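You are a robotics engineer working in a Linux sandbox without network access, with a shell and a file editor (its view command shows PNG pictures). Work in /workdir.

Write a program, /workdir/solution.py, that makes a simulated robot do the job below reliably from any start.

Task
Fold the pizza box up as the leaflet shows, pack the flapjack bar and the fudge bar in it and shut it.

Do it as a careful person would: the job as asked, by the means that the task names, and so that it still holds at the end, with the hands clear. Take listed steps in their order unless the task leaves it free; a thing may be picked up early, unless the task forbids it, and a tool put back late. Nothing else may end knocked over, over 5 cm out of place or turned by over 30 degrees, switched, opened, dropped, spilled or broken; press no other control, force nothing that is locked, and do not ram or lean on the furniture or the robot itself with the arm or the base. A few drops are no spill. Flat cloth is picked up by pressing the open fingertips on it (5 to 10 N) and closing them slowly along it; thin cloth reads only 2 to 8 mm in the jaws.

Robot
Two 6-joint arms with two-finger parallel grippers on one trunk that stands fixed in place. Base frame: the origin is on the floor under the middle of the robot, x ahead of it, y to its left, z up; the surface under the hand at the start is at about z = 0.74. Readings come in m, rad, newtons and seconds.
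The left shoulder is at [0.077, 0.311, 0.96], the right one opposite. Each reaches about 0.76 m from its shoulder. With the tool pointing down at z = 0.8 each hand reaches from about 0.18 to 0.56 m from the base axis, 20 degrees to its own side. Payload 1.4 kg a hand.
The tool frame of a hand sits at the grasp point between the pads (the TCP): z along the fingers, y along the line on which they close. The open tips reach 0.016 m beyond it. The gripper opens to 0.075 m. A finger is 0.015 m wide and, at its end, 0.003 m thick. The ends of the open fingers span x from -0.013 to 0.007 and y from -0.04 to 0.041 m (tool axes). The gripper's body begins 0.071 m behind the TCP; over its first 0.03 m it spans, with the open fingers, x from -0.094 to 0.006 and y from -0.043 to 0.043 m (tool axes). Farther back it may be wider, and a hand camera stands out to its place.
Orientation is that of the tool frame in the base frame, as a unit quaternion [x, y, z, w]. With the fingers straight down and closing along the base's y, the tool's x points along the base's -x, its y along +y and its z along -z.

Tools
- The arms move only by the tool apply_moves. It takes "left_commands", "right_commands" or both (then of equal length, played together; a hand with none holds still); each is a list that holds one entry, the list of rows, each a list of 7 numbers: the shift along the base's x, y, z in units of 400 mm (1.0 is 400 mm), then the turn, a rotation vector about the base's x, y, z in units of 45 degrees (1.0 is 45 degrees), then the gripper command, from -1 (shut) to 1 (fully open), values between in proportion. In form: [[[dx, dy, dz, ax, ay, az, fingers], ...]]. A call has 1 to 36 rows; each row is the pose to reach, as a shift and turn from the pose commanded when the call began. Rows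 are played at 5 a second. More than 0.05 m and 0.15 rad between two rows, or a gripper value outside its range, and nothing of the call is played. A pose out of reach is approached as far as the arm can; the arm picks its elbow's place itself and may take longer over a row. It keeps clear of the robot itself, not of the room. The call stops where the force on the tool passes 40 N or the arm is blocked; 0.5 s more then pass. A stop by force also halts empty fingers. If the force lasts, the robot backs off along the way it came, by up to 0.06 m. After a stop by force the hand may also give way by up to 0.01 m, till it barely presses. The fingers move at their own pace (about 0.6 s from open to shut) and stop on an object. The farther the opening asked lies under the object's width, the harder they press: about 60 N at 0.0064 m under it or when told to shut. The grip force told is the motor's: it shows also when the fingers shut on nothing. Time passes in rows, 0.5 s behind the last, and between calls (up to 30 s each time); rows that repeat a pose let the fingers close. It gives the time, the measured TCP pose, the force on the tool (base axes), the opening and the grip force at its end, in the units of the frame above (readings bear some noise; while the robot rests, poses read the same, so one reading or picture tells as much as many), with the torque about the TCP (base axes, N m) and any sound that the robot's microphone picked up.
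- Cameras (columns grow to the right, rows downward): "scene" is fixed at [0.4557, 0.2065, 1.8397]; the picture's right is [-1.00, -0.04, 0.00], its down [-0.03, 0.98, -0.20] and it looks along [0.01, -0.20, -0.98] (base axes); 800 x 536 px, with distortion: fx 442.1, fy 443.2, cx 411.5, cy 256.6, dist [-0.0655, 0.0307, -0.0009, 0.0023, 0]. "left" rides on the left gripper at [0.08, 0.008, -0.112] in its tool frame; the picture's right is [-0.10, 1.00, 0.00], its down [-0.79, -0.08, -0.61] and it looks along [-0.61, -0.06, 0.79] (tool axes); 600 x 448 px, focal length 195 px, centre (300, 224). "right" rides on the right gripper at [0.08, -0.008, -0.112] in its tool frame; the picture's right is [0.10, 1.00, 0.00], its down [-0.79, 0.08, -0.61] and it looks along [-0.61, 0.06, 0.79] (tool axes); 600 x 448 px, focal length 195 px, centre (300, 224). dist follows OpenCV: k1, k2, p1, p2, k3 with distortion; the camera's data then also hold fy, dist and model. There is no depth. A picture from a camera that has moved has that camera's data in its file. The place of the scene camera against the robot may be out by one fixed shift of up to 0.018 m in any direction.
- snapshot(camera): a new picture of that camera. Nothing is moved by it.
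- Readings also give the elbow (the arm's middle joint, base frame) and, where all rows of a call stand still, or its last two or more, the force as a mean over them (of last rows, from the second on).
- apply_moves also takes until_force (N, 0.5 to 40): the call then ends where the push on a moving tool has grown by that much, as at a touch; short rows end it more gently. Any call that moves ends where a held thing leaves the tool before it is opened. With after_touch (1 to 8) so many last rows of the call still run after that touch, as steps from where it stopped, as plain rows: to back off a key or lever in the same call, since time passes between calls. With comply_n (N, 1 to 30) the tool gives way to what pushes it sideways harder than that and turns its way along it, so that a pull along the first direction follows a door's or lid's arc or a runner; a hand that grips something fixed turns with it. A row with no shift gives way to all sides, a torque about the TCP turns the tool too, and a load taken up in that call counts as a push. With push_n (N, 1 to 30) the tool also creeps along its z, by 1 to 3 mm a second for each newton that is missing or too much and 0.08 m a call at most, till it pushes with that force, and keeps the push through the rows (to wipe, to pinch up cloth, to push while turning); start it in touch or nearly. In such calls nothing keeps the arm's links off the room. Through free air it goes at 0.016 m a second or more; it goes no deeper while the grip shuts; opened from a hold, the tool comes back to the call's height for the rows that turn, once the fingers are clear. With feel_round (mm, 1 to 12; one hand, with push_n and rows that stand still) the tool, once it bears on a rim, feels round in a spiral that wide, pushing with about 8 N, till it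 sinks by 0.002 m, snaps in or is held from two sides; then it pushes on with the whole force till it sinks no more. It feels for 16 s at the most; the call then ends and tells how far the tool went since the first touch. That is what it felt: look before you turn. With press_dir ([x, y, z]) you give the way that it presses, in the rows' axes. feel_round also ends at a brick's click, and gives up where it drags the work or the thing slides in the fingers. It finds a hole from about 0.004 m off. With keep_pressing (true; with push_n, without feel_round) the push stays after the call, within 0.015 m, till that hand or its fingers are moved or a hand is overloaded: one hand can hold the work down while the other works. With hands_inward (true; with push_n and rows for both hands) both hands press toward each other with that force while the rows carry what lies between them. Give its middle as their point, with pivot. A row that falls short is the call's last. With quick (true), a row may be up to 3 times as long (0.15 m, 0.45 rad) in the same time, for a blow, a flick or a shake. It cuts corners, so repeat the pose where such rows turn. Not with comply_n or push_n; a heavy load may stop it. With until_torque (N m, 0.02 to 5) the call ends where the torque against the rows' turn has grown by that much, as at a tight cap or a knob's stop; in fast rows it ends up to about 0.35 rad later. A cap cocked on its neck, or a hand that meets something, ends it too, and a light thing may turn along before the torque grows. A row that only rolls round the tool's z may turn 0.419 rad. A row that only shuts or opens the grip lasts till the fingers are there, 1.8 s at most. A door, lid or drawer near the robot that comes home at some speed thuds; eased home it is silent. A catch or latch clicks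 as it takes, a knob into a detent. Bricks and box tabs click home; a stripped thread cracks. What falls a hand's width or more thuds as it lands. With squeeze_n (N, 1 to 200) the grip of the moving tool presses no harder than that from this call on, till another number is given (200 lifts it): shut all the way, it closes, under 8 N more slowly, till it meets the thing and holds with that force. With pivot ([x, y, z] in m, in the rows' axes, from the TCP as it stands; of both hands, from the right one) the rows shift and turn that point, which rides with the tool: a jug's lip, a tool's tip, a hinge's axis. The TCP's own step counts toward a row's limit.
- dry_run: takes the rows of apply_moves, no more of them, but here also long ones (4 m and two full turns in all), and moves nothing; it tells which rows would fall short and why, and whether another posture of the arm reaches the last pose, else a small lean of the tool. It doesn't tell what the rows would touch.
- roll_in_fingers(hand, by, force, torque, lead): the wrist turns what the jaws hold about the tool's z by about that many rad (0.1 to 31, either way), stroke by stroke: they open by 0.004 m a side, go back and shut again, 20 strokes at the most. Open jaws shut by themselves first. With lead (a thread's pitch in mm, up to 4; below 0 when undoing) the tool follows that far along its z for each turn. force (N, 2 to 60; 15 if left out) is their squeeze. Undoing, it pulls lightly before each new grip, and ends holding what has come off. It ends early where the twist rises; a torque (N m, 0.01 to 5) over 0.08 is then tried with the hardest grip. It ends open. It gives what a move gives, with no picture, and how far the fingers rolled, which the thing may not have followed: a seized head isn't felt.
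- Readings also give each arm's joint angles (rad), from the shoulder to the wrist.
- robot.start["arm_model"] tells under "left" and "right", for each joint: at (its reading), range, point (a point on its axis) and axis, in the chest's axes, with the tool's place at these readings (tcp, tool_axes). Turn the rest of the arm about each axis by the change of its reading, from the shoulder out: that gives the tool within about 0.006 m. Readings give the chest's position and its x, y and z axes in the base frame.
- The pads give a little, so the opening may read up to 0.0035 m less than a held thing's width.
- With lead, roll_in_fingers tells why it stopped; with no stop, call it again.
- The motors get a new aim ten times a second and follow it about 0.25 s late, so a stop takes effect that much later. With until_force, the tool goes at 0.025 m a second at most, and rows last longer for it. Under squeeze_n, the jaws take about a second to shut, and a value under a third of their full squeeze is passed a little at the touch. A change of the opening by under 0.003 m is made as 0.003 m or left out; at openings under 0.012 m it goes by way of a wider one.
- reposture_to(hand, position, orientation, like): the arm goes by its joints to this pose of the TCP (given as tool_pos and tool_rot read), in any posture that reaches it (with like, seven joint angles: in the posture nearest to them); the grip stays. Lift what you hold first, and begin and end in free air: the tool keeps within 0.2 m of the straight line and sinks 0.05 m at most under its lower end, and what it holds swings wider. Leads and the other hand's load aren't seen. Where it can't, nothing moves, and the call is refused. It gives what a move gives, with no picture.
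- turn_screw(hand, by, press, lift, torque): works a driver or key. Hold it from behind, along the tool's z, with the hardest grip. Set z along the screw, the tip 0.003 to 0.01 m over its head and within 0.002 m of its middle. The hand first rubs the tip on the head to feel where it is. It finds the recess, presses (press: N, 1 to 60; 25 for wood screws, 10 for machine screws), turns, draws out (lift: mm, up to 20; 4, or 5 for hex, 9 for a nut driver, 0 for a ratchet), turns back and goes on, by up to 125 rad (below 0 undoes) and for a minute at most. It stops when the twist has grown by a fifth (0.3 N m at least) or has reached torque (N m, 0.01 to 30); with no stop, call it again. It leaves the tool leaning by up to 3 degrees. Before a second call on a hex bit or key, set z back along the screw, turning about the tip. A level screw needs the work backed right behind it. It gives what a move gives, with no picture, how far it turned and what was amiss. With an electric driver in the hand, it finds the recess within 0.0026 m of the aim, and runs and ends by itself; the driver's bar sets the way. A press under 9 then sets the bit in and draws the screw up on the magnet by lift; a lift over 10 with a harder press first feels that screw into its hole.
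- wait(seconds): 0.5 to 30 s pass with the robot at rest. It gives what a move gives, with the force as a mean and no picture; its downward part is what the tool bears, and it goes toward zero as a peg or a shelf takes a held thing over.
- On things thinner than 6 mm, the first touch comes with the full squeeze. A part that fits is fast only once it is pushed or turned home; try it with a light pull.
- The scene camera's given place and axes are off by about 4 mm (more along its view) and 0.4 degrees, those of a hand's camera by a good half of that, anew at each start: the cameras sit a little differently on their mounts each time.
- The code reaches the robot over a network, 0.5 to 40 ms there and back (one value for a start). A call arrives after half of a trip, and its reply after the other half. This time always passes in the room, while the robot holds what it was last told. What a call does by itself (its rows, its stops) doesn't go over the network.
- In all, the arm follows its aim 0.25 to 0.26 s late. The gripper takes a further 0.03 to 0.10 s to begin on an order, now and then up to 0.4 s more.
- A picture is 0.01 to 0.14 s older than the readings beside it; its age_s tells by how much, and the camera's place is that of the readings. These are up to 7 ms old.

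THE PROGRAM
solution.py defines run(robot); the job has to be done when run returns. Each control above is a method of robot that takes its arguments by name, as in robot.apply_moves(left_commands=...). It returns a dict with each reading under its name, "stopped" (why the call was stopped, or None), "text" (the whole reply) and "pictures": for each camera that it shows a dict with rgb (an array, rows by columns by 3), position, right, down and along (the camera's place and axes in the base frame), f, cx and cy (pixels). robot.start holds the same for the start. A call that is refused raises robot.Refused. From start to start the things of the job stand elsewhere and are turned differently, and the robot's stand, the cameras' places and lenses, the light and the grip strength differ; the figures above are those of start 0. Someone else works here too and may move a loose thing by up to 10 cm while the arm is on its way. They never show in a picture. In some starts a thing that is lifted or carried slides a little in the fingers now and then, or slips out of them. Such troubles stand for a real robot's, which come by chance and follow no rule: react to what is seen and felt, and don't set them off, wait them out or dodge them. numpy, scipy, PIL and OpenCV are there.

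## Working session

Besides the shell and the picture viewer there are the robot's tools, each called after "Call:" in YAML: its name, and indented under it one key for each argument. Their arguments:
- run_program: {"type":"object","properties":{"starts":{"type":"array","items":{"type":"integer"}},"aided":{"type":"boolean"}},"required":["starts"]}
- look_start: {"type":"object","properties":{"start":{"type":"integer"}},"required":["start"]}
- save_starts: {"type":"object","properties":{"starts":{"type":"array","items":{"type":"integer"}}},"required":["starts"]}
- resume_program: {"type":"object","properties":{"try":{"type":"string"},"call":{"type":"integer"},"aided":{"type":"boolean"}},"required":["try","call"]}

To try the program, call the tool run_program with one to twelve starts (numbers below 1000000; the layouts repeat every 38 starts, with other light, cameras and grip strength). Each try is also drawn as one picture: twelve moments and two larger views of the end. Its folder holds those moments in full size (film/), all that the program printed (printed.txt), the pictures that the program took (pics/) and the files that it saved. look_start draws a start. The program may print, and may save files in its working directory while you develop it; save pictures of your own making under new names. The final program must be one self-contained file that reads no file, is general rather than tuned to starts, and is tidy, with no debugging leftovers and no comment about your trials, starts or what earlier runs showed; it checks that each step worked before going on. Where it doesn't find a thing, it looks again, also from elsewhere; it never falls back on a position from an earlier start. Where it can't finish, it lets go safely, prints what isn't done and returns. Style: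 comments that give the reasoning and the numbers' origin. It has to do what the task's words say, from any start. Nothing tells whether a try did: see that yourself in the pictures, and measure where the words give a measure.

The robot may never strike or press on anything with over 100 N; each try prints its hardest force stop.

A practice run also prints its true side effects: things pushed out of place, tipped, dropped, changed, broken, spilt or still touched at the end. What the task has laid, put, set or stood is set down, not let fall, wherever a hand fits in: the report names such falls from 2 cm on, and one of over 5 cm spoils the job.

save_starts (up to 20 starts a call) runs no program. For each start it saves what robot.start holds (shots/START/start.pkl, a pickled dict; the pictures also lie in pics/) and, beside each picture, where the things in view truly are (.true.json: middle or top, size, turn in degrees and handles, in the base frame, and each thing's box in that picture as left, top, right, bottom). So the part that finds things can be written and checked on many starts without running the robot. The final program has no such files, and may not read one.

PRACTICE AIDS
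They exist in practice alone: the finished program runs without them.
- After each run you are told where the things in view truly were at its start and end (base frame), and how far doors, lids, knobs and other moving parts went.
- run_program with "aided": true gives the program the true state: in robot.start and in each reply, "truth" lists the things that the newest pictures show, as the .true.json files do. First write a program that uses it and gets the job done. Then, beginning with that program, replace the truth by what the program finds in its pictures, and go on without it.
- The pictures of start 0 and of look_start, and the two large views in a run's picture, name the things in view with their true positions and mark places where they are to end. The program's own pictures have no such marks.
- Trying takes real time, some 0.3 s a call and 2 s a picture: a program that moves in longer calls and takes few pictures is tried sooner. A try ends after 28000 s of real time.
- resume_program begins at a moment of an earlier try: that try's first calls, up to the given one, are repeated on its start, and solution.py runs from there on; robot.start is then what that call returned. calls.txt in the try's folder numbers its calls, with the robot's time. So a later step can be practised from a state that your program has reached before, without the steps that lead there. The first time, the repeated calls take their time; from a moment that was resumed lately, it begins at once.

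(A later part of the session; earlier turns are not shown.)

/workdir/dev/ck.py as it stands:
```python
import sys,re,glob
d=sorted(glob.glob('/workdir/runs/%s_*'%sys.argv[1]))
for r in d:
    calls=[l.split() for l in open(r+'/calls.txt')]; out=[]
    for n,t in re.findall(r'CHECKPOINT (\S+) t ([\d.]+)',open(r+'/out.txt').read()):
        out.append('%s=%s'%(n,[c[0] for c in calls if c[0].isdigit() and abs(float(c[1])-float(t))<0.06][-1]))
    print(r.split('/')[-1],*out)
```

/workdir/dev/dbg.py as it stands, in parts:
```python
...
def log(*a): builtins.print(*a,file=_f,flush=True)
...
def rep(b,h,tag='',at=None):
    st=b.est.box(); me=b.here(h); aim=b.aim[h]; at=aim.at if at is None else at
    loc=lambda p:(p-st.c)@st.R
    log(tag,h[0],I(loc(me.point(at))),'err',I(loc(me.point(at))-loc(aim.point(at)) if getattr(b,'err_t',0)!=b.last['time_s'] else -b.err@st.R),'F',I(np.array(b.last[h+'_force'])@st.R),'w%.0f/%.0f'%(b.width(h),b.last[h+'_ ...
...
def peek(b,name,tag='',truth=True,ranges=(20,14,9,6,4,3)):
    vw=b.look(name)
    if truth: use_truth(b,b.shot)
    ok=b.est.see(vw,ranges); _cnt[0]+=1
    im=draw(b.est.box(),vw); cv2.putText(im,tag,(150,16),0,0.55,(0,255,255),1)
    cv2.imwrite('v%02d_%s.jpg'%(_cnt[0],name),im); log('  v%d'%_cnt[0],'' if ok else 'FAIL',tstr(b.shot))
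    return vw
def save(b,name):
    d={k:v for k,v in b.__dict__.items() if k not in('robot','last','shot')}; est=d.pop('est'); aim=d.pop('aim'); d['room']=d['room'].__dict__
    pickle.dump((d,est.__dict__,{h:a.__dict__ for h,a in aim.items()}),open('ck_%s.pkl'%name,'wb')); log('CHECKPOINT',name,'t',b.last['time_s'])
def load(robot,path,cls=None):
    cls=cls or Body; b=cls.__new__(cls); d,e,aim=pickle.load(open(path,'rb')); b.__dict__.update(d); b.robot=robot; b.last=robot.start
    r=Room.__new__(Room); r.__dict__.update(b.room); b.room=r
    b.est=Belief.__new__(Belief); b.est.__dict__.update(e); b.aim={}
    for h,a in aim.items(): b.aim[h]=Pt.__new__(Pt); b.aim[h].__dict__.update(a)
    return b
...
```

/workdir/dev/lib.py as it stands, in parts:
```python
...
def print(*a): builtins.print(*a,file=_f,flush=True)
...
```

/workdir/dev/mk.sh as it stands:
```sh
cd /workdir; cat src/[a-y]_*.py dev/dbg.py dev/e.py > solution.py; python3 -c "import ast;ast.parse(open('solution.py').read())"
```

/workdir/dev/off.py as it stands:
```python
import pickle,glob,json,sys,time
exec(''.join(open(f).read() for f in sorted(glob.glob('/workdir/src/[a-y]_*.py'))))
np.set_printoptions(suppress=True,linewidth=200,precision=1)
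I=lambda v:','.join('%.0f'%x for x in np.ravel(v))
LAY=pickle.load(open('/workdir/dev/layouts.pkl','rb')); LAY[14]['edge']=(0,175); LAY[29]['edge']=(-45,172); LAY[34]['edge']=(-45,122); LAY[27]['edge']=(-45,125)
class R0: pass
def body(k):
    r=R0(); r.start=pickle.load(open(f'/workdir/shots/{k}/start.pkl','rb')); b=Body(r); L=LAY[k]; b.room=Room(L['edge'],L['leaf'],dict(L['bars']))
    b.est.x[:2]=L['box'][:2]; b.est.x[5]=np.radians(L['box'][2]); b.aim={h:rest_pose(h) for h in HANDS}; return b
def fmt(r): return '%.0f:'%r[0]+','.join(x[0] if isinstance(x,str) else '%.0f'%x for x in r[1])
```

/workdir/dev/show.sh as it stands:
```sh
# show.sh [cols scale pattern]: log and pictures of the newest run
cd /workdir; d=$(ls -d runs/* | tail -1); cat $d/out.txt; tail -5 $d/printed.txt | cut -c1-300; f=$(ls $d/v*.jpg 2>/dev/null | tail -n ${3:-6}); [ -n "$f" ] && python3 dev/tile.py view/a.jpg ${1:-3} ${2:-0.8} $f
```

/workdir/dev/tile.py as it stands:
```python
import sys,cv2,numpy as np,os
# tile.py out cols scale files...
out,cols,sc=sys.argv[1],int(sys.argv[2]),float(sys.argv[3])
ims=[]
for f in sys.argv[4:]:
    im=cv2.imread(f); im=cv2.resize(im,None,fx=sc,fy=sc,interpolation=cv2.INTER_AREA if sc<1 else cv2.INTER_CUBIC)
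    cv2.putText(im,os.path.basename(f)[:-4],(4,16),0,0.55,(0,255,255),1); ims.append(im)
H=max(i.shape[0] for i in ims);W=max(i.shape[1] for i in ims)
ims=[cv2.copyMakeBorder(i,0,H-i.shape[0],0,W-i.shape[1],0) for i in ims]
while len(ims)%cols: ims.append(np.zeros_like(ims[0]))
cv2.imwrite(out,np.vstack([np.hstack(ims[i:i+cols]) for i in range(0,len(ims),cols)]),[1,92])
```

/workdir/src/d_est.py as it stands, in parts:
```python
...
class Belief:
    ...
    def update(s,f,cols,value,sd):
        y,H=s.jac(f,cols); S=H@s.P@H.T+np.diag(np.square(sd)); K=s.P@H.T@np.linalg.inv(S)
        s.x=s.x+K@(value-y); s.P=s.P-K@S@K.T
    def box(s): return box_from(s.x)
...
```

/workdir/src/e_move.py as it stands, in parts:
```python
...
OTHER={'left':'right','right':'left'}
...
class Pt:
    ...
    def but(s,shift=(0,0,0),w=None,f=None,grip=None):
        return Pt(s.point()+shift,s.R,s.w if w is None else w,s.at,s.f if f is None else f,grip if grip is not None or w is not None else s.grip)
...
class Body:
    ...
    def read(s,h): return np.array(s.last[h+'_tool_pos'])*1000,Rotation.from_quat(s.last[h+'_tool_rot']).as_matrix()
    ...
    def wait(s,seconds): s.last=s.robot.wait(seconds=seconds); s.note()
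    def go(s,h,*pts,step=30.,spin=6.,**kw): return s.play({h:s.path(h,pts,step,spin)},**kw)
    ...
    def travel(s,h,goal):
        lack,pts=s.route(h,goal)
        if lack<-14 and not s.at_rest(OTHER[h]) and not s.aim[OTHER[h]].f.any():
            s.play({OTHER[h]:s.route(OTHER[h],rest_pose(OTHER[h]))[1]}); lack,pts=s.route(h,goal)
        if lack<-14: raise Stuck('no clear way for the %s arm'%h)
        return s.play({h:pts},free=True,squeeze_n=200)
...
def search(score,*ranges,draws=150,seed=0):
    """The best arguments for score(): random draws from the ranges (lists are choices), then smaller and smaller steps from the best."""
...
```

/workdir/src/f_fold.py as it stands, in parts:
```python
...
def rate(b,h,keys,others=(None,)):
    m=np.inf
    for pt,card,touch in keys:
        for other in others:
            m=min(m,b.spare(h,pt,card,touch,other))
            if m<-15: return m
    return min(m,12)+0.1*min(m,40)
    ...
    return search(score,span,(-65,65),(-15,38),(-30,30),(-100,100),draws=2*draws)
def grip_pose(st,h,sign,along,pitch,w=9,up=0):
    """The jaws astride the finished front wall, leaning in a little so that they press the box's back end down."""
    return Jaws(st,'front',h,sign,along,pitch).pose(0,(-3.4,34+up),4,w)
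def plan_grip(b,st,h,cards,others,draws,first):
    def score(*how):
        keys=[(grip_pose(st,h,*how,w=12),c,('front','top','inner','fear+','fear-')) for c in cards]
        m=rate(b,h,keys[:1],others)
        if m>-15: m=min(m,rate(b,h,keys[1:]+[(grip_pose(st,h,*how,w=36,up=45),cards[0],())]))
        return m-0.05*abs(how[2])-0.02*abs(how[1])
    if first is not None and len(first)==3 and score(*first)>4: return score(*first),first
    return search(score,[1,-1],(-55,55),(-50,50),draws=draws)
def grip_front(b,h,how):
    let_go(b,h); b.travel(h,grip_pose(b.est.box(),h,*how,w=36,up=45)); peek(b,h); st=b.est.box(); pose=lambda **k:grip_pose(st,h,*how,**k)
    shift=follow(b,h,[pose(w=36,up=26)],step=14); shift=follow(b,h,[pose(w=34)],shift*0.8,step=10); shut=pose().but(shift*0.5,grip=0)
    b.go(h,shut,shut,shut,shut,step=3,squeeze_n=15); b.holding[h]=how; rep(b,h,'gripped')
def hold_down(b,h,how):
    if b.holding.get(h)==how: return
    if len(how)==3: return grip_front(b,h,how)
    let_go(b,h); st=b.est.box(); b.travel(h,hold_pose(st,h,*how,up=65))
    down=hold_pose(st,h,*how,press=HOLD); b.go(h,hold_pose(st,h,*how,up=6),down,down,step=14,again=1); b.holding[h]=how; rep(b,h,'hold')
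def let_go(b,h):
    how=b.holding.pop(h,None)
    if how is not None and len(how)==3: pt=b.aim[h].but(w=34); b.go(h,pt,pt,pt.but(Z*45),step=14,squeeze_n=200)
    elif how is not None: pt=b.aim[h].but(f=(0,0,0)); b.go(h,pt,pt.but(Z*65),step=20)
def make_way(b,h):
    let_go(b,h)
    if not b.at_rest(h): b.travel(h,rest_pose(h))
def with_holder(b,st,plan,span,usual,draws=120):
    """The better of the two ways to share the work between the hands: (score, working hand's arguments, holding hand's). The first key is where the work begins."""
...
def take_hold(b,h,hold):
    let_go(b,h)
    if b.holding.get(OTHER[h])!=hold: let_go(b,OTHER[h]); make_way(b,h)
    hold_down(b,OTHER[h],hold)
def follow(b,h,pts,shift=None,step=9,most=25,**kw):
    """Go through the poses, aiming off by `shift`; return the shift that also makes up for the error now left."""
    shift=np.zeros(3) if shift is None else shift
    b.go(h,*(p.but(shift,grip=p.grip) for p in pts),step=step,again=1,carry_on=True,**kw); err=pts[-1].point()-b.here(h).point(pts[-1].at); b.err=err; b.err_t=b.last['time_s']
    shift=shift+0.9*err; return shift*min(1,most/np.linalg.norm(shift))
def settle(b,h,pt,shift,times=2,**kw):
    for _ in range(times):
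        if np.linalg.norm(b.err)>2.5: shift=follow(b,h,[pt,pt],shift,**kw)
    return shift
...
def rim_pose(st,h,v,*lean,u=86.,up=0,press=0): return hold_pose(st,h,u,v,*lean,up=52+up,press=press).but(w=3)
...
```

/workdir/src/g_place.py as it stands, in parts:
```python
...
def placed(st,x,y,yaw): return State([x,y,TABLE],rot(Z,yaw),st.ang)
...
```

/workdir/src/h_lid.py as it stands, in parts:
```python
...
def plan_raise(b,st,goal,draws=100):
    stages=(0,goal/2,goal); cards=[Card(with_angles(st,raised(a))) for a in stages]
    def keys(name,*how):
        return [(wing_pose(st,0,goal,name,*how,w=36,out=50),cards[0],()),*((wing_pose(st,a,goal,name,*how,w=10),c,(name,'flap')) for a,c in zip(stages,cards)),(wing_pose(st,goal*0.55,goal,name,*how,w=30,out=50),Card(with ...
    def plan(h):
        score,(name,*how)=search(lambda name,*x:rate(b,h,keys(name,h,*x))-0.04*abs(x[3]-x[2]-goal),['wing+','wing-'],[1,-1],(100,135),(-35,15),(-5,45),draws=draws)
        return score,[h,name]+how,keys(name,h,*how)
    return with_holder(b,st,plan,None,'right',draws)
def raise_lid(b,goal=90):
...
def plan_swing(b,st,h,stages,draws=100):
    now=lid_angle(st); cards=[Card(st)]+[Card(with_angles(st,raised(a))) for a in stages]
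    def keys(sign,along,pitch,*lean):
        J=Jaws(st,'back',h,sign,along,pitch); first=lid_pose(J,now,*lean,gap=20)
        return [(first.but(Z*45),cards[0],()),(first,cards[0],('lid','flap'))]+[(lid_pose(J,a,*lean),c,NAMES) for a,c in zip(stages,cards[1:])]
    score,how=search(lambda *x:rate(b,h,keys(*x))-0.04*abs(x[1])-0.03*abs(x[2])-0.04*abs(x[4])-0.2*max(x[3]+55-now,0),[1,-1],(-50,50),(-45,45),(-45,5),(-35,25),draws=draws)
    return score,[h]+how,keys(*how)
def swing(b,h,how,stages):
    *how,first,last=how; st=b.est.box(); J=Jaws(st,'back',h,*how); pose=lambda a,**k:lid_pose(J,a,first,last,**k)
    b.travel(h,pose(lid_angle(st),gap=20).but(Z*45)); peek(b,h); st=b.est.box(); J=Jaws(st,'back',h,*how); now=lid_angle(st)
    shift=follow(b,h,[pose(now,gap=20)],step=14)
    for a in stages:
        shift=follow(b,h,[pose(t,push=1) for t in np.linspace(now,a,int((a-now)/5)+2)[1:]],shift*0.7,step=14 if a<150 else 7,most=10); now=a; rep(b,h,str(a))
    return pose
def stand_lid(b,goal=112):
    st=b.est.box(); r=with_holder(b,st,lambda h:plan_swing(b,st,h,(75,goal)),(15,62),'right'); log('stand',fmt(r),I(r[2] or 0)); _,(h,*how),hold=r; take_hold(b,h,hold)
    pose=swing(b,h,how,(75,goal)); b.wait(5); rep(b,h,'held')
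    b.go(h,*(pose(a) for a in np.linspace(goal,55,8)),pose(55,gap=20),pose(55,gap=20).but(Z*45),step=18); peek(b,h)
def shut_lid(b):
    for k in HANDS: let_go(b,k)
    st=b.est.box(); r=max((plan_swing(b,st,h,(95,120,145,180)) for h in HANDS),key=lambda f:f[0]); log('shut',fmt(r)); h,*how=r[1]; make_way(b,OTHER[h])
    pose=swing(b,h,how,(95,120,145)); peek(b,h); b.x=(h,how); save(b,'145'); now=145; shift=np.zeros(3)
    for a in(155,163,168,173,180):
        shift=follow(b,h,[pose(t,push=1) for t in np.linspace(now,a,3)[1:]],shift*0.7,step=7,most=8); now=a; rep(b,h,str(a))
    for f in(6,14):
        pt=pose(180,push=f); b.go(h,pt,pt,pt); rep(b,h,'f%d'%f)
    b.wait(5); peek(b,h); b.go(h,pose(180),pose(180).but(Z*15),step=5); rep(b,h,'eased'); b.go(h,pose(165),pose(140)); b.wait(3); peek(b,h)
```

Call:
resume_program:
  try: "049_start26"
  call: 312
  aided: true

```text
start 26: the program crashed; ended at 791 s after 30 calls; force stops 0; side effects: none; picture: runs/053_start26/film.png
truly, at the start (base frame, m): pizza box middle [0.404, -0.175, 0.741], turned 175.0 degrees; flapjack bar middle [0.431, 0.183, 0.748], turned 121.0 degrees; pizza box inside top [0.404, -0.176, 0.743], turned 175.0 degrees; fudge bar middle [0.575, 0.191, 0.748], turned 79.0 degrees; pizza box right side middle [0.292, -0.164, 0.741], turned to -0.0 degrees (shut 90.0, open 0.0); pizza box right front ear middle [0.303, -0.047, 0.741], turned to -0.0 degrees (shut 90.0, open 0.0); pizza box right back ear middle [0.281, -0.281, 0.741], turned to 0.0 degrees (shut 90.0, open 0.0); pizza box front wall middle [0.416, -0.057, 0.741], turned to -0.0 degrees (shut 90.0, open 0.0); pizza box wall top middle [0.419, -0.027, 0.741], turned to -0.0 degrees (shut 90.0, open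 0.0); pizza box back wall middle [0.393, -0.292, 0.741], turned to -0.0 degrees (shut 90.0, open 0.0); pizza box inner wall middle [0.421, 0.002, 0.741], turned to -0.0 degrees (shut 90.0, open 0.0); pizza box left side middle [0.517, -0.185, 0.741], turned to 0.0 degrees (shut 90.0, open 0.0); pizza box left front ear middle [0.528, -0.068, 0.741], turned to -0.0 degrees (shut 90.0, open 0.0); pizza box right lid wing middle [0.28, -0.399, 0.741], turned to 0.0 degrees (shut 90.0, open 0.0); pizza box left back ear middle [0.506, -0.302, 0.741], turned to 0.0 degrees (shut 90.0, open 0.0); pizza box lid middle [0.382, -0.405, 0.741], turned to 0.0 degrees (shut 90.0, open 0.0)
truly, at the end (base frame, m): pizza box middle [0.409, -0.121, 0.742], turned 180.0 degrees; flapjack bar middle [0.431, 0.183, 0.748], turned 121.0 degrees; pizza box inside top [0.409, -0.123, 0.743], turned 180.0 degrees; fudge bar middle [0.575, 0.191, 0.748], turned 79.0 degrees; pizza box right front ear middle [0.351, -0.033, 0.769], turned to 89.6 degrees (shut 90.0, open 0.0); pizza box wall top middle [0.409, -0.033, 0.795], turned to 75.8 degrees (shut 90.0, open 0.0); pizza box inner wall middle [0.409, -0.037, 0.77], turned to 103.2 degrees (shut 90.0, open 0.0); pizza box front wall middle [0.409, -0.03, 0.768], turned to 89.6 degrees (shut 90.0, open 0.0); pizza box right side middle [0.322, -0.121, 0.768], turned to 88.8 degrees (shut 90.0, open 0.0); pizza box right back ear middle [0.35, -0.207, 0.769], turned to 95.2 degrees (shut 90.0, open 0.0); pizza box left side middle [0.496, -0.122, 0.768], turned to 88.8 degrees (shut 90.0, open 0.0); pizza box left back ear middle [0.466, -0.206, 0.769], turned to 96.7 degrees (shut 90.0, open 0.0); pizza box right lid wing middle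 [0.326, -0.356, 0.762], turned to 91.7 degrees (shut 90.0, open 0.0); pizza box back wall middle [0.408, -0.24, 0.742], turned to -0.0 degrees (shut 90.0, open 0.0); pizza box lid flap middle [0.407, -0.434, 0.763], turned to 102.1 degrees (shut 90.0, open 0.0); pizza box lid middle [0.408, -0.353, 0.741], turned to 0.0 degrees (shut 90.0, open 0.0)
truly, parts that move: pizza box right side turns from 90 (shut) to 0 (open) degrees: -0 at the start, -0 to 88.8 on the way, 88.8 at the end; pizza box right front ear turns from 90 (shut) to 0 (open) degrees: -0 at the start, -0 to 90 on the way, 89.6 at the end; pizza box right back ear turns from 90 (shut) to 0 (open) degrees: 0 at the start, 0 to 172 on the way, 95.2 at the end; pizza box front wall turns from 90 (shut) to 0 (open) degrees: -0 at the start, -0 to 90.5 on the way, 89.6 at the end; pizza box wall top turns from 90 (shut) to 0 (open) degrees: -0 at the start, -0 to 80.3 on the way, 75.8 at the end; pizza box back wall turns from 90 (shut) to 0 (open) degrees: -0 at the start, -0 to 0.3 on the way, -0 at the end; pizza box inner wall turns from 90 (shut) to 0 (open) degrees: -0 at the start, -0 to 103.3 on the way, 103.2 at the end; pizza box left side turns from 90 (shut) to 0 (open) degrees: 0 at the start, 0 to 88.8 on the way, 88.8 at the end
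Traceback (most recent call last):
  File "solution.py", line 1203, in run
    save(b,'ears'); raise_lid(b); save(b,'raised')
                    ~~~~~~~~~^^^
  File "solution.py", line 1030, in raise_lid
    r=plan_raise(b,b.est.box(),goal); log('raise',fmt(r),r[1][1],I(r[2] or 0)); _,(h,name,*how),hold=r; take_hold(b,h,hold)
                                                                                                        ~~~~~~~~~^^^^^^^^^^
  File "solution.py", line 850, in take_hold
    hold_down(b,OTHER[h],hold)
    ~~~~~~~~~^^^^^^^^^^^^^^^^^
  File "solution.py", line 824, in hold_down
    if len(how)==3: return grip_front(b,h,how)
                           ~~~~~~~~~~^^^^^^^^^
  File "solution.py", line 819, in grip_front
    let_go(b,h); b.travel(h,grip_pose(b.est.box(),h,*how,w=36,up=45)); peek(b,h); st=b.est.box(); pose=lambda **k:grip_pose(st,h,*how,**k)
                 ~~~~~~~~^^^^^^^^^^^^^^^^^^^^^^^^^^^^^^^^^^^^^^^^^^^^
  File "solution.py", line 687, in travel
    if lack<-14: raise Stuck('no clear way for the %s arm'%h)
                 ^^^^^^^^^^^^^^^^^^^^^^^^^^^^^^^^^^^^^^^^^^^^
<run_path>.Stuck: no clear way for the left arm
```

```bash
cd /workdir; sh dev/show.sh 3 0.7 6
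```

```text
bear- 8:r,12,20,-18,19,1 0.9 hold 1,43,-50
  v1  front=90 top=80 inner=99 flap=102 side+=89 side-=89 fear+=90 bear+=78 bear-=78 wing+=92 wing-=90 B407,-120,89
gripped l 90,44,34 err 3,0,-2 F 0,-1,0 w10/10 | inner=101
  v2  fear-=90
swept r -47,-76,18 err 1,-5,3 F -2,4,1 w0/40 | bear-=172
settled r -48,-73,15 err 0,-2,0 F 0,-2,-1 w0/40 | bear-=167
  v3  bear-=97
bear+ -10:r,4,31,-2,29,1 0.8 hold 1,55,-50
  v4  top=78
gripped l 87,54,36 err -1,-1,0 F 0,-2,2 w9/24 | inner=103
  v5  
swept r -46,77,26 err 2,6,0 F 0,-3,-1 w0/40 | bear+=172
settled r -48,71,27 err 0,-1,1 F 1,2,2 w0/41 | bear+=165
  v6  bear+=95
CHECKPOINT ears t 784.9
raise -14:r,w,1,116,-13,32 wing+ 1,-35,-10
                 ~~~~~~~~^^^^^^^^^^^^^^^^^^^^^^^^^^^^^^^^^^^^^^^^^^^^
  File "solution.py", line 687, in travel
    if lack<-14: raise Stuck('no clear way for the %s arm'%h)
                 ^^^^^^^^^^^^^^^^^^^^^^^^^^^^^^^^^^^^^^^^^^^^
<run_path>.Stuck: no clear way for the left arm
```

```bash
cd /workdir; python3 dev/ck.py 053; python3 - <<'E'
s=open('src/h_lid.py').read()
s=s.replace("-0.04*abs(x[3]-x[2]-goal),['wing+','wing-'],[1,-1],(100,135),(-35,15),(-5,45),draws=draws)","-0.2*x[3]-0.03*x[2],['wing+','wing-'],[1,-1],(100,138),(-35,15),(-15,45),draws=2*draws)")
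open('src/h_lid.py','w').write(s)
E
cat > dev/t15.py <<'E'
exec(open('/workdir/dev/off.py').read())
b=body(26); st=placed(b.est.box(),409,-121,90); st.ang.update({'side+':89,'side-':89,'front':90,'top':80,'inner':99,'fear+':90,'fear-':90,'bear+':95,'bear-':95,'wing+':91,'wing-':91,'flap':102})
t=time.time(); r=plan_raise(b,st,90); print(fmt(r),r[1][1],I(r[2]),time.time()-t,b.room.why)
E
python3 dev/t15.py
```

```text
053_start26 ears=339
8:r,w,1,121,15,3 wing+ 1,35,-50 2.7987887859344482 {'card': np.float64(24.16560709828315), 'table': np.float64(75.8355762451688), 'chest': np.float64(17.166974222053256), 'leaflet': np.float64(297.9031330787628), 'bar': np.float64(157.79351525890266), 'arm': 1000.0}
```

```bash
cd /workdir; python3 - <<'E'
s=open('src/h_lid.py').read()
a=s.index('def stand_lid')
s=s[:a]+'''def shut_lid(b):
    st=b.est.box()
    def plan(h):
        score,how,keys=plan_swing(b,st,h,(85,110,145,180)); return score,how,keys[:4]
    r=with_holder(b,st,plan,None,'right'); log('shut',fmt(r),I(r[2] or 0)); _,(h,*how),hold=r; take_hold(b,h,hold)
    pose=swing(b,h,how,(70,90,110)); make_way(b,OTHER[h]); rep(b,h,'alone'); now=110; shift=np.zeros(3)
    for a in(130,145,155,163,168,173,180):
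        shift=follow(b,h,[pose(t,push=1) for t in np.linspace(now,a,4)[1:]],shift*0.7,step=7,most=8); now=a; rep(b,h,str(a))
        if a==145: peek(b,h); b.x=(h,how); save(b,'145')
    for f in(6,14):
        pt=pose(180,push=f); b.go(h,pt,pt,pt); rep(b,h,'f%d'%f)
    b.wait(5); peek(b,h); b.go(h,pose(180),pose(180).but(Z*15),step=5); rep(b,h,'eased'); b.go(h,pose(165),pose(140)); b.wait(3); peek(b,h)
'''
open('src/h_lid.py','w').write(s)
E
cat > dev/e.py <<'E'
def run(robot):
    b=load(robot,'/workdir/runs/053_start26/ck_ears.pkl')
    raise_lid(b); save(b,'raised'); shut_lid(b)
E
sh dev/mk.sh
```

```text
(no output)
```

Call:
resume_program:
  try: "053_start26"
  call: 339
  aided: true

```text
start 26: the program ran to its end; ended at 874 s after 46 calls; force stops 1, the hardest at 40 N; side effects: none; picture: runs/054_start26/film.png
truly, at the start (base frame, m): pizza box middle [0.404, -0.175, 0.741], turned 175.0 degrees; flapjack bar middle [0.431, 0.183, 0.748], turned 121.0 degrees; pizza box inside top [0.404, -0.176, 0.743], turned 175.0 degrees; fudge bar middle [0.575, 0.191, 0.748], turned 79.0 degrees; pizza box right side middle [0.292, -0.164, 0.741], turned to -0.0 degrees (shut 90.0, open 0.0); pizza box right front ear middle [0.303, -0.047, 0.741], turned to -0.0 degrees (shut 90.0, open 0.0); pizza box right back ear middle [0.281, -0.281, 0.741], turned to 0.0 degrees (shut 90.0, open 0.0); pizza box front wall middle [0.416, -0.057, 0.741], turned to -0.0 degrees (shut 90.0, open 0.0); pizza box wall top middle [0.419, -0.027, 0.741], turned to -0.0 degrees (shut 90.0, open 0.0); pizza box back wall middle [0.393, -0.292, 0.741], turned to -0.0 degrees (shut 90.0, open 0.0); pizza box inner wall middle [0.421, 0.002,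 0.741], turned to -0.0 degrees (shut 90.0, open 0.0); pizza box left side middle [0.517, -0.185, 0.741], turned to 0.0 degrees (shut 90.0, open 0.0); pizza box left front ear middle [0.528, -0.068, 0.741], turned to -0.0 degrees (shut 90.0, open 0.0); pizza box right lid wing middle [0.28, -0.399, 0.741], turned to 0.0 degrees (shut 90.0, open 0.0); pizza box left back ear middle [0.506, -0.302, 0.741], turned to 0.0 degrees (shut 90.0, open 0.0); pizza box lid middle [0.382, -0.405, 0.741], turned to 0.0 degrees (shut 90.0, open 0.0)
truly, at the end (base frame, m): pizza box middle [0.417, 0.044, 0.741], turned 179.0 degrees; flapjack bar middle [0.432, 0.196, 0.748], turned 125.0 degrees; pizza box inside top [0.417, 0.042, 0.743], turned 179.0 degrees; fudge bar middle [0.575, 0.191, 0.748], turned 79.0 degrees; pizza box lid flap middle [0.414, -0.135, 0.925], turned to 102.6 degrees (shut 90.0, open 0.0); pizza box lid middle [0.414, -0.127, 0.841], turned to 50.4 degrees (shut 90.0, open 0.0); pizza box left lid wing middle [0.497, -0.11, 0.851], turned to 90.4 degrees (shut 90.0, open 0.0); pizza box right lid wing middle [0.333, -0.107, 0.851], turned to 91.8 degrees (shut 90.0, open 0.0); pizza box left back ear middle [0.474, -0.042, 0.769], turned to 96.8 degrees (shut 90.0, open 0.0); pizza box back wall middle [0.415, -0.073, 0.75], turned to 19.6 degrees (shut 90.0, open 0.0); pizza box right back ear middle [0.358, -0.041, 0.769], turned to 95.2 degrees (shut 90.0, open 0.0); pizza box left side middle [0.504, 0.043, 0.768], turned to 88.7 degrees (shut 90.0, open 0.0); pizza box right side middle [0.33, 0.046, 0.768], turned to 88.7 degrees (shut 90.0, open 0.0); pizza box wall top middle [0.419, 0.132, 0.796], turned to 73.5 degrees (shut 90.0, open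 0.0); pizza box inner wall middle [0.419, 0.129, 0.77], turned to 105.4 degrees (shut 90.0, open 0.0); pizza box front wall middle [0.419, 0.136, 0.768], turned to 89.7 degrees (shut 90.0, open 0.0)
truly, parts that move: pizza box right side turns from 90 (shut) to 0 (open) degrees: -0 at the start, -0 to 88.8 on the way, 88.7 at the end; pizza box right front ear turns from 90 (shut) to 0 (open) degrees: -0 at the start, -0 to 90 on the way, 89.6 at the end; pizza box right back ear turns from 90 (shut) to 0 (open) degrees: 0 at the start, 0 to 172 on the way, 95.2 at the end; pizza box front wall turns from 90 (shut) to 0 (open) degrees: -0 at the start, -0 to 90.5 on the way, 89.7 at the end; pizza box wall top turns from 90 (shut) to 0 (open) degrees: -0 at the start, -0 to 80.3 on the way, 73.5 at the end; pizza box back wall turns from 90 (shut) to 0 (open) degrees: -0 at the start, -0 to 90.6 on the way, 19.6 at the end; pizza box inner wall turns from 90 (shut) to 0 (open) degrees: -0 at the start, -0 to 105.7 on the way, 105.4 at the end; pizza box left side turns from 90 (shut) to 0 (open) degrees: 0 at the start, 0 to 88.8 on the way, 88.7 at the end
```

```bash
cd /workdir; sh dev/show.sh 3 0.7 6
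```

```text
raise 8:r,w,1,121,15,3 wing+ 1,35,-50
  v1  front=90 top=76 inner=103 flap=102 side+=89 side-=89 fear+=90 bear+=95 bear-=97 wing+=92 wing-=90 B409,-121,90
gripped l 88,34,34 err 1,-1,-1 F 2,1,0 w10/20 | 
  v2  inner=105 fear-=90
grasp r -267,83,26 err -2,1,-2 F 0,0,2 w3/11 | 
22 r -250,83,92 err -5,1,-1 F -2,0,-4 w3/10 | back=16 lid=6 wing+=90 B409,-127,90 TILT1
45 r -204,84,146 err -5,2,1 F -3,2,-4 w3/10 | back=39 TILT1
68 r -148,86,176 err -13,4,1 F -6,2,-3 w3/10 | back=66 lid=-6 TILT2
   !!  ['right OOR: row 6 (row 6: the arm would meet the other arm; short by 0.01 m and 0.017 rad)']
90 r -117,85,182 err -51,3,3 F -5,3,-3 w3/10 | back=74 flap=98 B409,-121,89 TILT1
held r -116,85,182 err -59,6,3 F -4,3,-4 w3/10 | TILT1
  v3 FAIL TILT1
back r -219,77,150 err -31,-2,-1 F 3,-2,-1 w3/10 | back=37 lid=2 wing+=89 B411,-132,90 TILT2
  v4  back=27 lid=-1 TILT1
CHECKPOINT raised t 828.0
shut 13:r,-1,1,-8,-29,0 1,35,-50
  v5  TILT1
70 r -162,1,189 err 5,0,1 F -3,-4,0 w0/41 | back=66 lid=6 B412,-124,90 TILT1
90 r -95,3,201 err 1,2,-1 F -3,-4,0 w0/41 | back=84 lid=8 TILT1
110 r -45,3,196 err -1,3,1 F -2,5,-2 w0/41 | back=91 lid=18 TILT1
alone r -45,3,196 err 2,4,1 F -1,2,0 w0/41 | top=74 back=56 lid=5 B415,33,89
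130 r 3,6,171 err 2,6,2 F -4,4,0 w0/41 | back=69 lid=8
145 r 30,0,143 err 2,0,2 F 1,-4,2 w0/41 | back=60 lid=32
  v6  
CHECKPOINT 145 t 854.6
155 r -118,4,130 err 5,-3,10 F -2,1,5 w0/41 | back=45 lid=58
163 r -116,4,107 err -1,-2,8 F -4,1,6 w0/41 | back=21 lid=87 TILT1
168 r -115,4,106 err -3,-2,19 F -4,0,12 w0/41 | 
173 r -114,4,105 err -5,-2,31 F -4,0,16 w0/41 | bear+=99 bear-=98
180 r -114,4,103 err -6,-2,48 F -6,-2,25 w0/40 | back=20 flap=104 bear+=102 bear-=101
f6 r -115,4,103 err -7,-2,47 F -4,-2,22 w0/40 | lid=89 bear+=106 bear-=104
f14 r -116,5,99 err -8,-2,43 F -6,1,28 w0/41 | flap=106 bear+=112 bear-=108 B417,37,90
   !! ght hand): the force on the tool passed its limit at 40 N (the r ['stopped (right hand): the force on the tool passed its limit at 40 N (the readings are from after the stop); the commanded pose is']
  v7  back=30 lid=82 flap=103 bear+=105 bear-=107 wing+=94 wing-=93 B416,44,89
eased r -111,-14,121 err 5,-18,50 F -1,1,-2 w0/0 | back=35 lid=73 bear+=95 bear-=97 wing+=92 wing-=90
  v8  back=20 lid=50
```

```bash
cd /workdir; python3 dev/ck.py 054; python3 - <<'E'
s=open('src/f_fold.py').read()
a=s.index('def grip_pose'); z=s.index('def hold_down')
s=s[:a]+'''def plan_grip(b,st,h,cards,others,draws,first):
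    def score(*how):
        keys=[(rim_pose(st,h,*how,u=89),c,('front','top','inner','fear+','fear-','flap')) for c in cards]
        m=rate(b,h,keys[:1],others)
        if m>-15: m=min(m,rate(b,h,keys[1:]+[(rim_pose(st,h,*how,u=89,up=35),cards[0],())]))
        return m-0.05*np.hypot(*how[1:3])-0.25*max(np.hypot(*how[1:3])-25,0)-0.04*abs(how[0])
    if first is not None and len(first)==4 and score(*first)>4: return score(*first),first
    return search(score,(-55,55),(-35,38),(-30,30),(-100,100),draws=2*draws)
def grip_front(b,h,how):
    let_go(b,h); b.travel(h,rim_pose(b.est.box(),h,*how,u=89,up=35)); peek(b,h); st=b.est.box(); over=rim_pose(st,h,*how,u=89,up=7)
    shift=settle(b,h,over,follow(b,h,[over],step=14,most=10),most=10)*[1,1,0]; pt=rim_pose(st,h,*how,u=89,press=14).but(shift)
    b.go(h,pt,pt,pt,again=1); b.holding[h]=how; rep(b,h,'rim')
'''+s[z:]
s=s.replace("if len(how)==3: return grip_front(b,h,how)","if len(how)==4: return grip_front(b,h,how)")
open('src/f_fold.py','w').write(s)
s=open('src/h_lid.py').read()
a=s.index('def shut_lid')
s=s[:a]+'''def shut_lid(b):
    st=b.est.box()
    def plan(h):
        score,how,keys=plan_swing(b,st,h,(85,125,165)); return score,how,keys
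    r=with_holder(b,st,plan,None,'right'); log('shut',fmt(r),I(r[2] or 0)); _,(h,*how),hold=r; take_hold(b,h,hold)
    pose=swing(b,h,how,(70,110)); now=110; shift=np.zeros(3)
    for a in(130,145,155,163,168,173,180):
        shift=follow(b,h,[pose(t,push=1) for t in np.linspace(now,a,4)[1:]],shift*0.7,step=7,most=8); now=a; rep(b,h,str(a))
        if a==145: b.x=(h,how); save(b,'145')
        if a==168: peek(b,OTHER[h]); let_go(b,OTHER[h]); rep(b,h,'alone')
    for f in(6,14):
        pt=pose(180,push=f); b.go(h,pt,pt,pt); rep(b,h,'f%d'%f)
    b.wait(5); peek(b,OTHER[h]); b.go(h,pose(180),pose(180).but(Z*15),step=5); rep(b,h,'eased'); b.go(h,pose(180).but(Z*60)); b.wait(3); peek(b,OTHER[h])
'''
s=s.replace("-0.04*abs(x[4])","-0.15*x[4]")
open('src/h_lid.py','w').write(s)
E
cat > dev/e.py <<'E'
def run(robot):
    b=load(robot,'/workdir/runs/054_start26/ck_raised.pkl')
    let_go(b,'left'); shut_lid(b)
E
sh dev/mk.sh
```

```text
054_start26 raised=360 145=372
```

Call:
resume_program:
  try: "054_start26"
  call: 360
  aided: true

```text
start 26: the program ran to its end; ended at 882 s after 29 calls; force stops 0; side effects: stall box lid is still touched; picture: runs/055_start26/film.png
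truly, at the start (base frame, m): pizza box middle [0.404, -0.175, 0.741], turned 175.0 degrees; flapjack bar middle [0.431, 0.183, 0.748], turned 121.0 degrees; pizza box inside top [0.404, -0.176, 0.743], turned 175.0 degrees; fudge bar middle [0.575, 0.191, 0.748], turned 79.0 degrees; pizza box right side middle [0.292, -0.164, 0.741], turned to -0.0 degrees (shut 90.0, open 0.0); pizza box right front ear middle [0.303, -0.047, 0.741], turned to -0.0 degrees (shut 90.0, open 0.0); pizza box right back ear middle [0.281, -0.281, 0.741], turned to 0.0 degrees (shut 90.0, open 0.0); pizza box front wall middle [0.416, -0.057, 0.741], turned to -0.0 degrees (shut 90.0, open 0.0); pizza box wall top middle [0.419, -0.027, 0.741], turned to -0.0 degrees (shut 90.0, open 0.0); pizza box back wall middle [0.393, -0.292, 0.741], turned to -0.0 degrees (shut 90.0, open 0.0); pizza box inner wall middle [0.421, 0.002, 0.741], turned to -0.0 degrees (shut 90.0, open 0.0); pizza box left side middle [0.517, -0.185, 0.741], turned to 0.0 degrees (shut 90.0, open 0.0); pizza box left front ear middle [0.528, -0.068, 0.741], turned to -0.0 degrees (shut 90.0, open 0.0); pizza box right lid wing middle [0.28, -0.399, 0.741], turned to 0.0 degrees (shut 90.0, open 0.0); pizza box left back ear middle [0.506, -0.302, 0.741], turned to 0.0 degrees (shut 90.0, open 0.0); pizza box lid middle [0.382, -0.405, 0.741], turned to 0.0 degrees (shut 90.0, open 0.0)
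truly, at the end (base frame, m): pizza box middle [0.418, -0.108, 0.742], turned -179.0 degrees; flapjack bar middle [0.431, 0.183, 0.748], turned 121.0 degrees; fudge bar middle [0.575, 0.191, 0.748], turned 79.0 degrees; pizza box lid flap middle [0.418, -0.039, 0.841], turned to 97.5 degrees (shut 90.0, open 0.0); pizza box lid middle [0.418, -0.124, 0.828], turned to 71.5 degrees (shut 90.0, open 0.0); pizza box wall top middle [0.417, -0.019, 0.795], turned to 76.5 degrees (shut 90.0, open 0.0); pizza box right lid wing middle [0.336, -0.113, 0.811], turned to 88.5 degrees (shut 90.0, open 0.0); pizza box inner wall middle [0.417, -0.023, 0.77], turned to 102.5 degrees (shut 90.0, open 0.0); pizza box front wall middle [0.417, -0.016, 0.768], turned to 89.6 degrees (shut 90.0, open 0.0); pizza box right front ear middle [0.36, -0.02, 0.768], turned to 89.6 degrees (shut 90.0, open 0.0); pizza box right side middle [0.332, -0.109, 0.768], turned to 89.7 degrees (shut 90.0, open 0.0); pizza box left side middle [0.505, -0.107, 0.768], turned to 89.8 degrees (shut 90.0, open 0.0); pizza box back wall middle [0.419, -0.202, 0.768], turned to 85.4 degrees (shut 90.0, open 0.0); pizza box right back ear middle [0.362, -0.196, 0.768], turned to 91.3 degrees (shut 90.0, open 0.0); leaflet middle [0.783, -0.148, 0.873], turned -87.0 degrees
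truly, parts that move: pizza box right side turns from 90 (shut) to 0 (open) degrees: -0 at the start, -0 to 89.7 on the way, 89.7 at the end; pizza box right front ear turns from 90 (shut) to 0 (open) degrees: -0 at the start, -0 to 90 on the way, 89.6 at the end; pizza box right back ear turns from 90 (shut) to 0 (open) degrees: 0 at the start, 0 to 95.8 on the way, 91.3 at the end; pizza box front wall turns from 90 (shut) to 0 (open) degrees: -0 at the start, -0 to 90.5 on the way, 89.6 at the end; pizza box wall top turns from 90 (shut) to 0 (open) degrees: -0 at the start, -0 to 77 on the way, 76.5 at the end; pizza box back wall turns from 90 (shut) to 0 (open) degrees: -0 at the start, -0 to 90.7 on the way, 85.4 at the end; pizza box inner wall turns from 90 (shut) to 0 (open) degrees: -0 at the start, -0 to 105.7 on the way, 102.5 at the end; pizza box left side turns from 90 (shut) to 0 (open) degrees: 0 at the start, 0 to 89.8 on the way, 89.8 at the end
```

```bash
cd /workdir; sh dev/show.sh 3 0.7 6
```

```text
shut 16:r,-1,0,-9,-30,-35 1,21,-12,59
  v1  front=90 top=74 inner=105 back=27 flap=97 side+=89 side-=89 fear+=90 bear+=95 bear-=97 wing+=89 B411,-126,90
rim l 93,2,53 err 4,2,-2 F 2,3,17 w2/0 | 
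  v2  wing-=90
70 r -162,0,190 err 4,0,1 F -2,-1,-1 w0/36 | back=66 lid=6
110 r -43,3,195 err 1,3,1 F -3,-3,0 w0/36 | back=91 lid=19
130 r 4,3,168 err 2,3,-1 F -2,2,2 w0/37 | lid=40
145 r 29,2,140 err 0,2,-1 F -1,0,2 w0/37 | lid=54
CHECKPOINT 145 t 858.4
155 r 42,2,116 err -1,2,-1 F -2,0,3 w0/36 | lid=65
163 r 49,2,97 err -1,1,-1 F 0,-1,3 w0/36 | lid=73
168 r 50,1,94 err -3,1,9 F -5,0,9 w0/36 | 
  v3  
alone r 53,-1,94 err 0,2,7 F -3,1,6 w0/37 | 
173 r 66,-9,92 err 11,-9,20 F -3,1,11 w0/36 | B421,-108,90
180 r 70,-12,91 err 14,-12,37 F -4,3,16 w0/36 | B425,-104,91
f6 r 70,-12,91 err 14,-12,37 F -4,2,14 w0/36 | 
f14 r 70,-12,89 err 14,-12,35 F -4,0,21 w0/36 | top=76 inner=103
  v4  lid=92 B419,-109,90
eased r 40,8,69 err 0,1,1 F 0,0,-2 w0/36 | lid=86
  v5  back=85 lid=72 bear+=91
```

```bash
cd /workdir; d=runs/055_start26; python3 dev/tile.py view/a.jpg 2 1.1 $d/pics/$(ls $d/pics | grep png | tail -3 | head -1) $d/pics/$(ls $d/pics | grep png | tail -2 | head -1) $d/pics/$(ls $d/pics | grep png | tail -1) $d/film/$(ls $d/film | tail -1); ls $d/film
```

```text
00_781s.png
01_781s.png
02_823s.png
03_823s.png
04_823s.png
05_823s.png
06_868s.png
07_868s.png
08_868s.png
09_868s.png
10_882s.png
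11_882s.png
```

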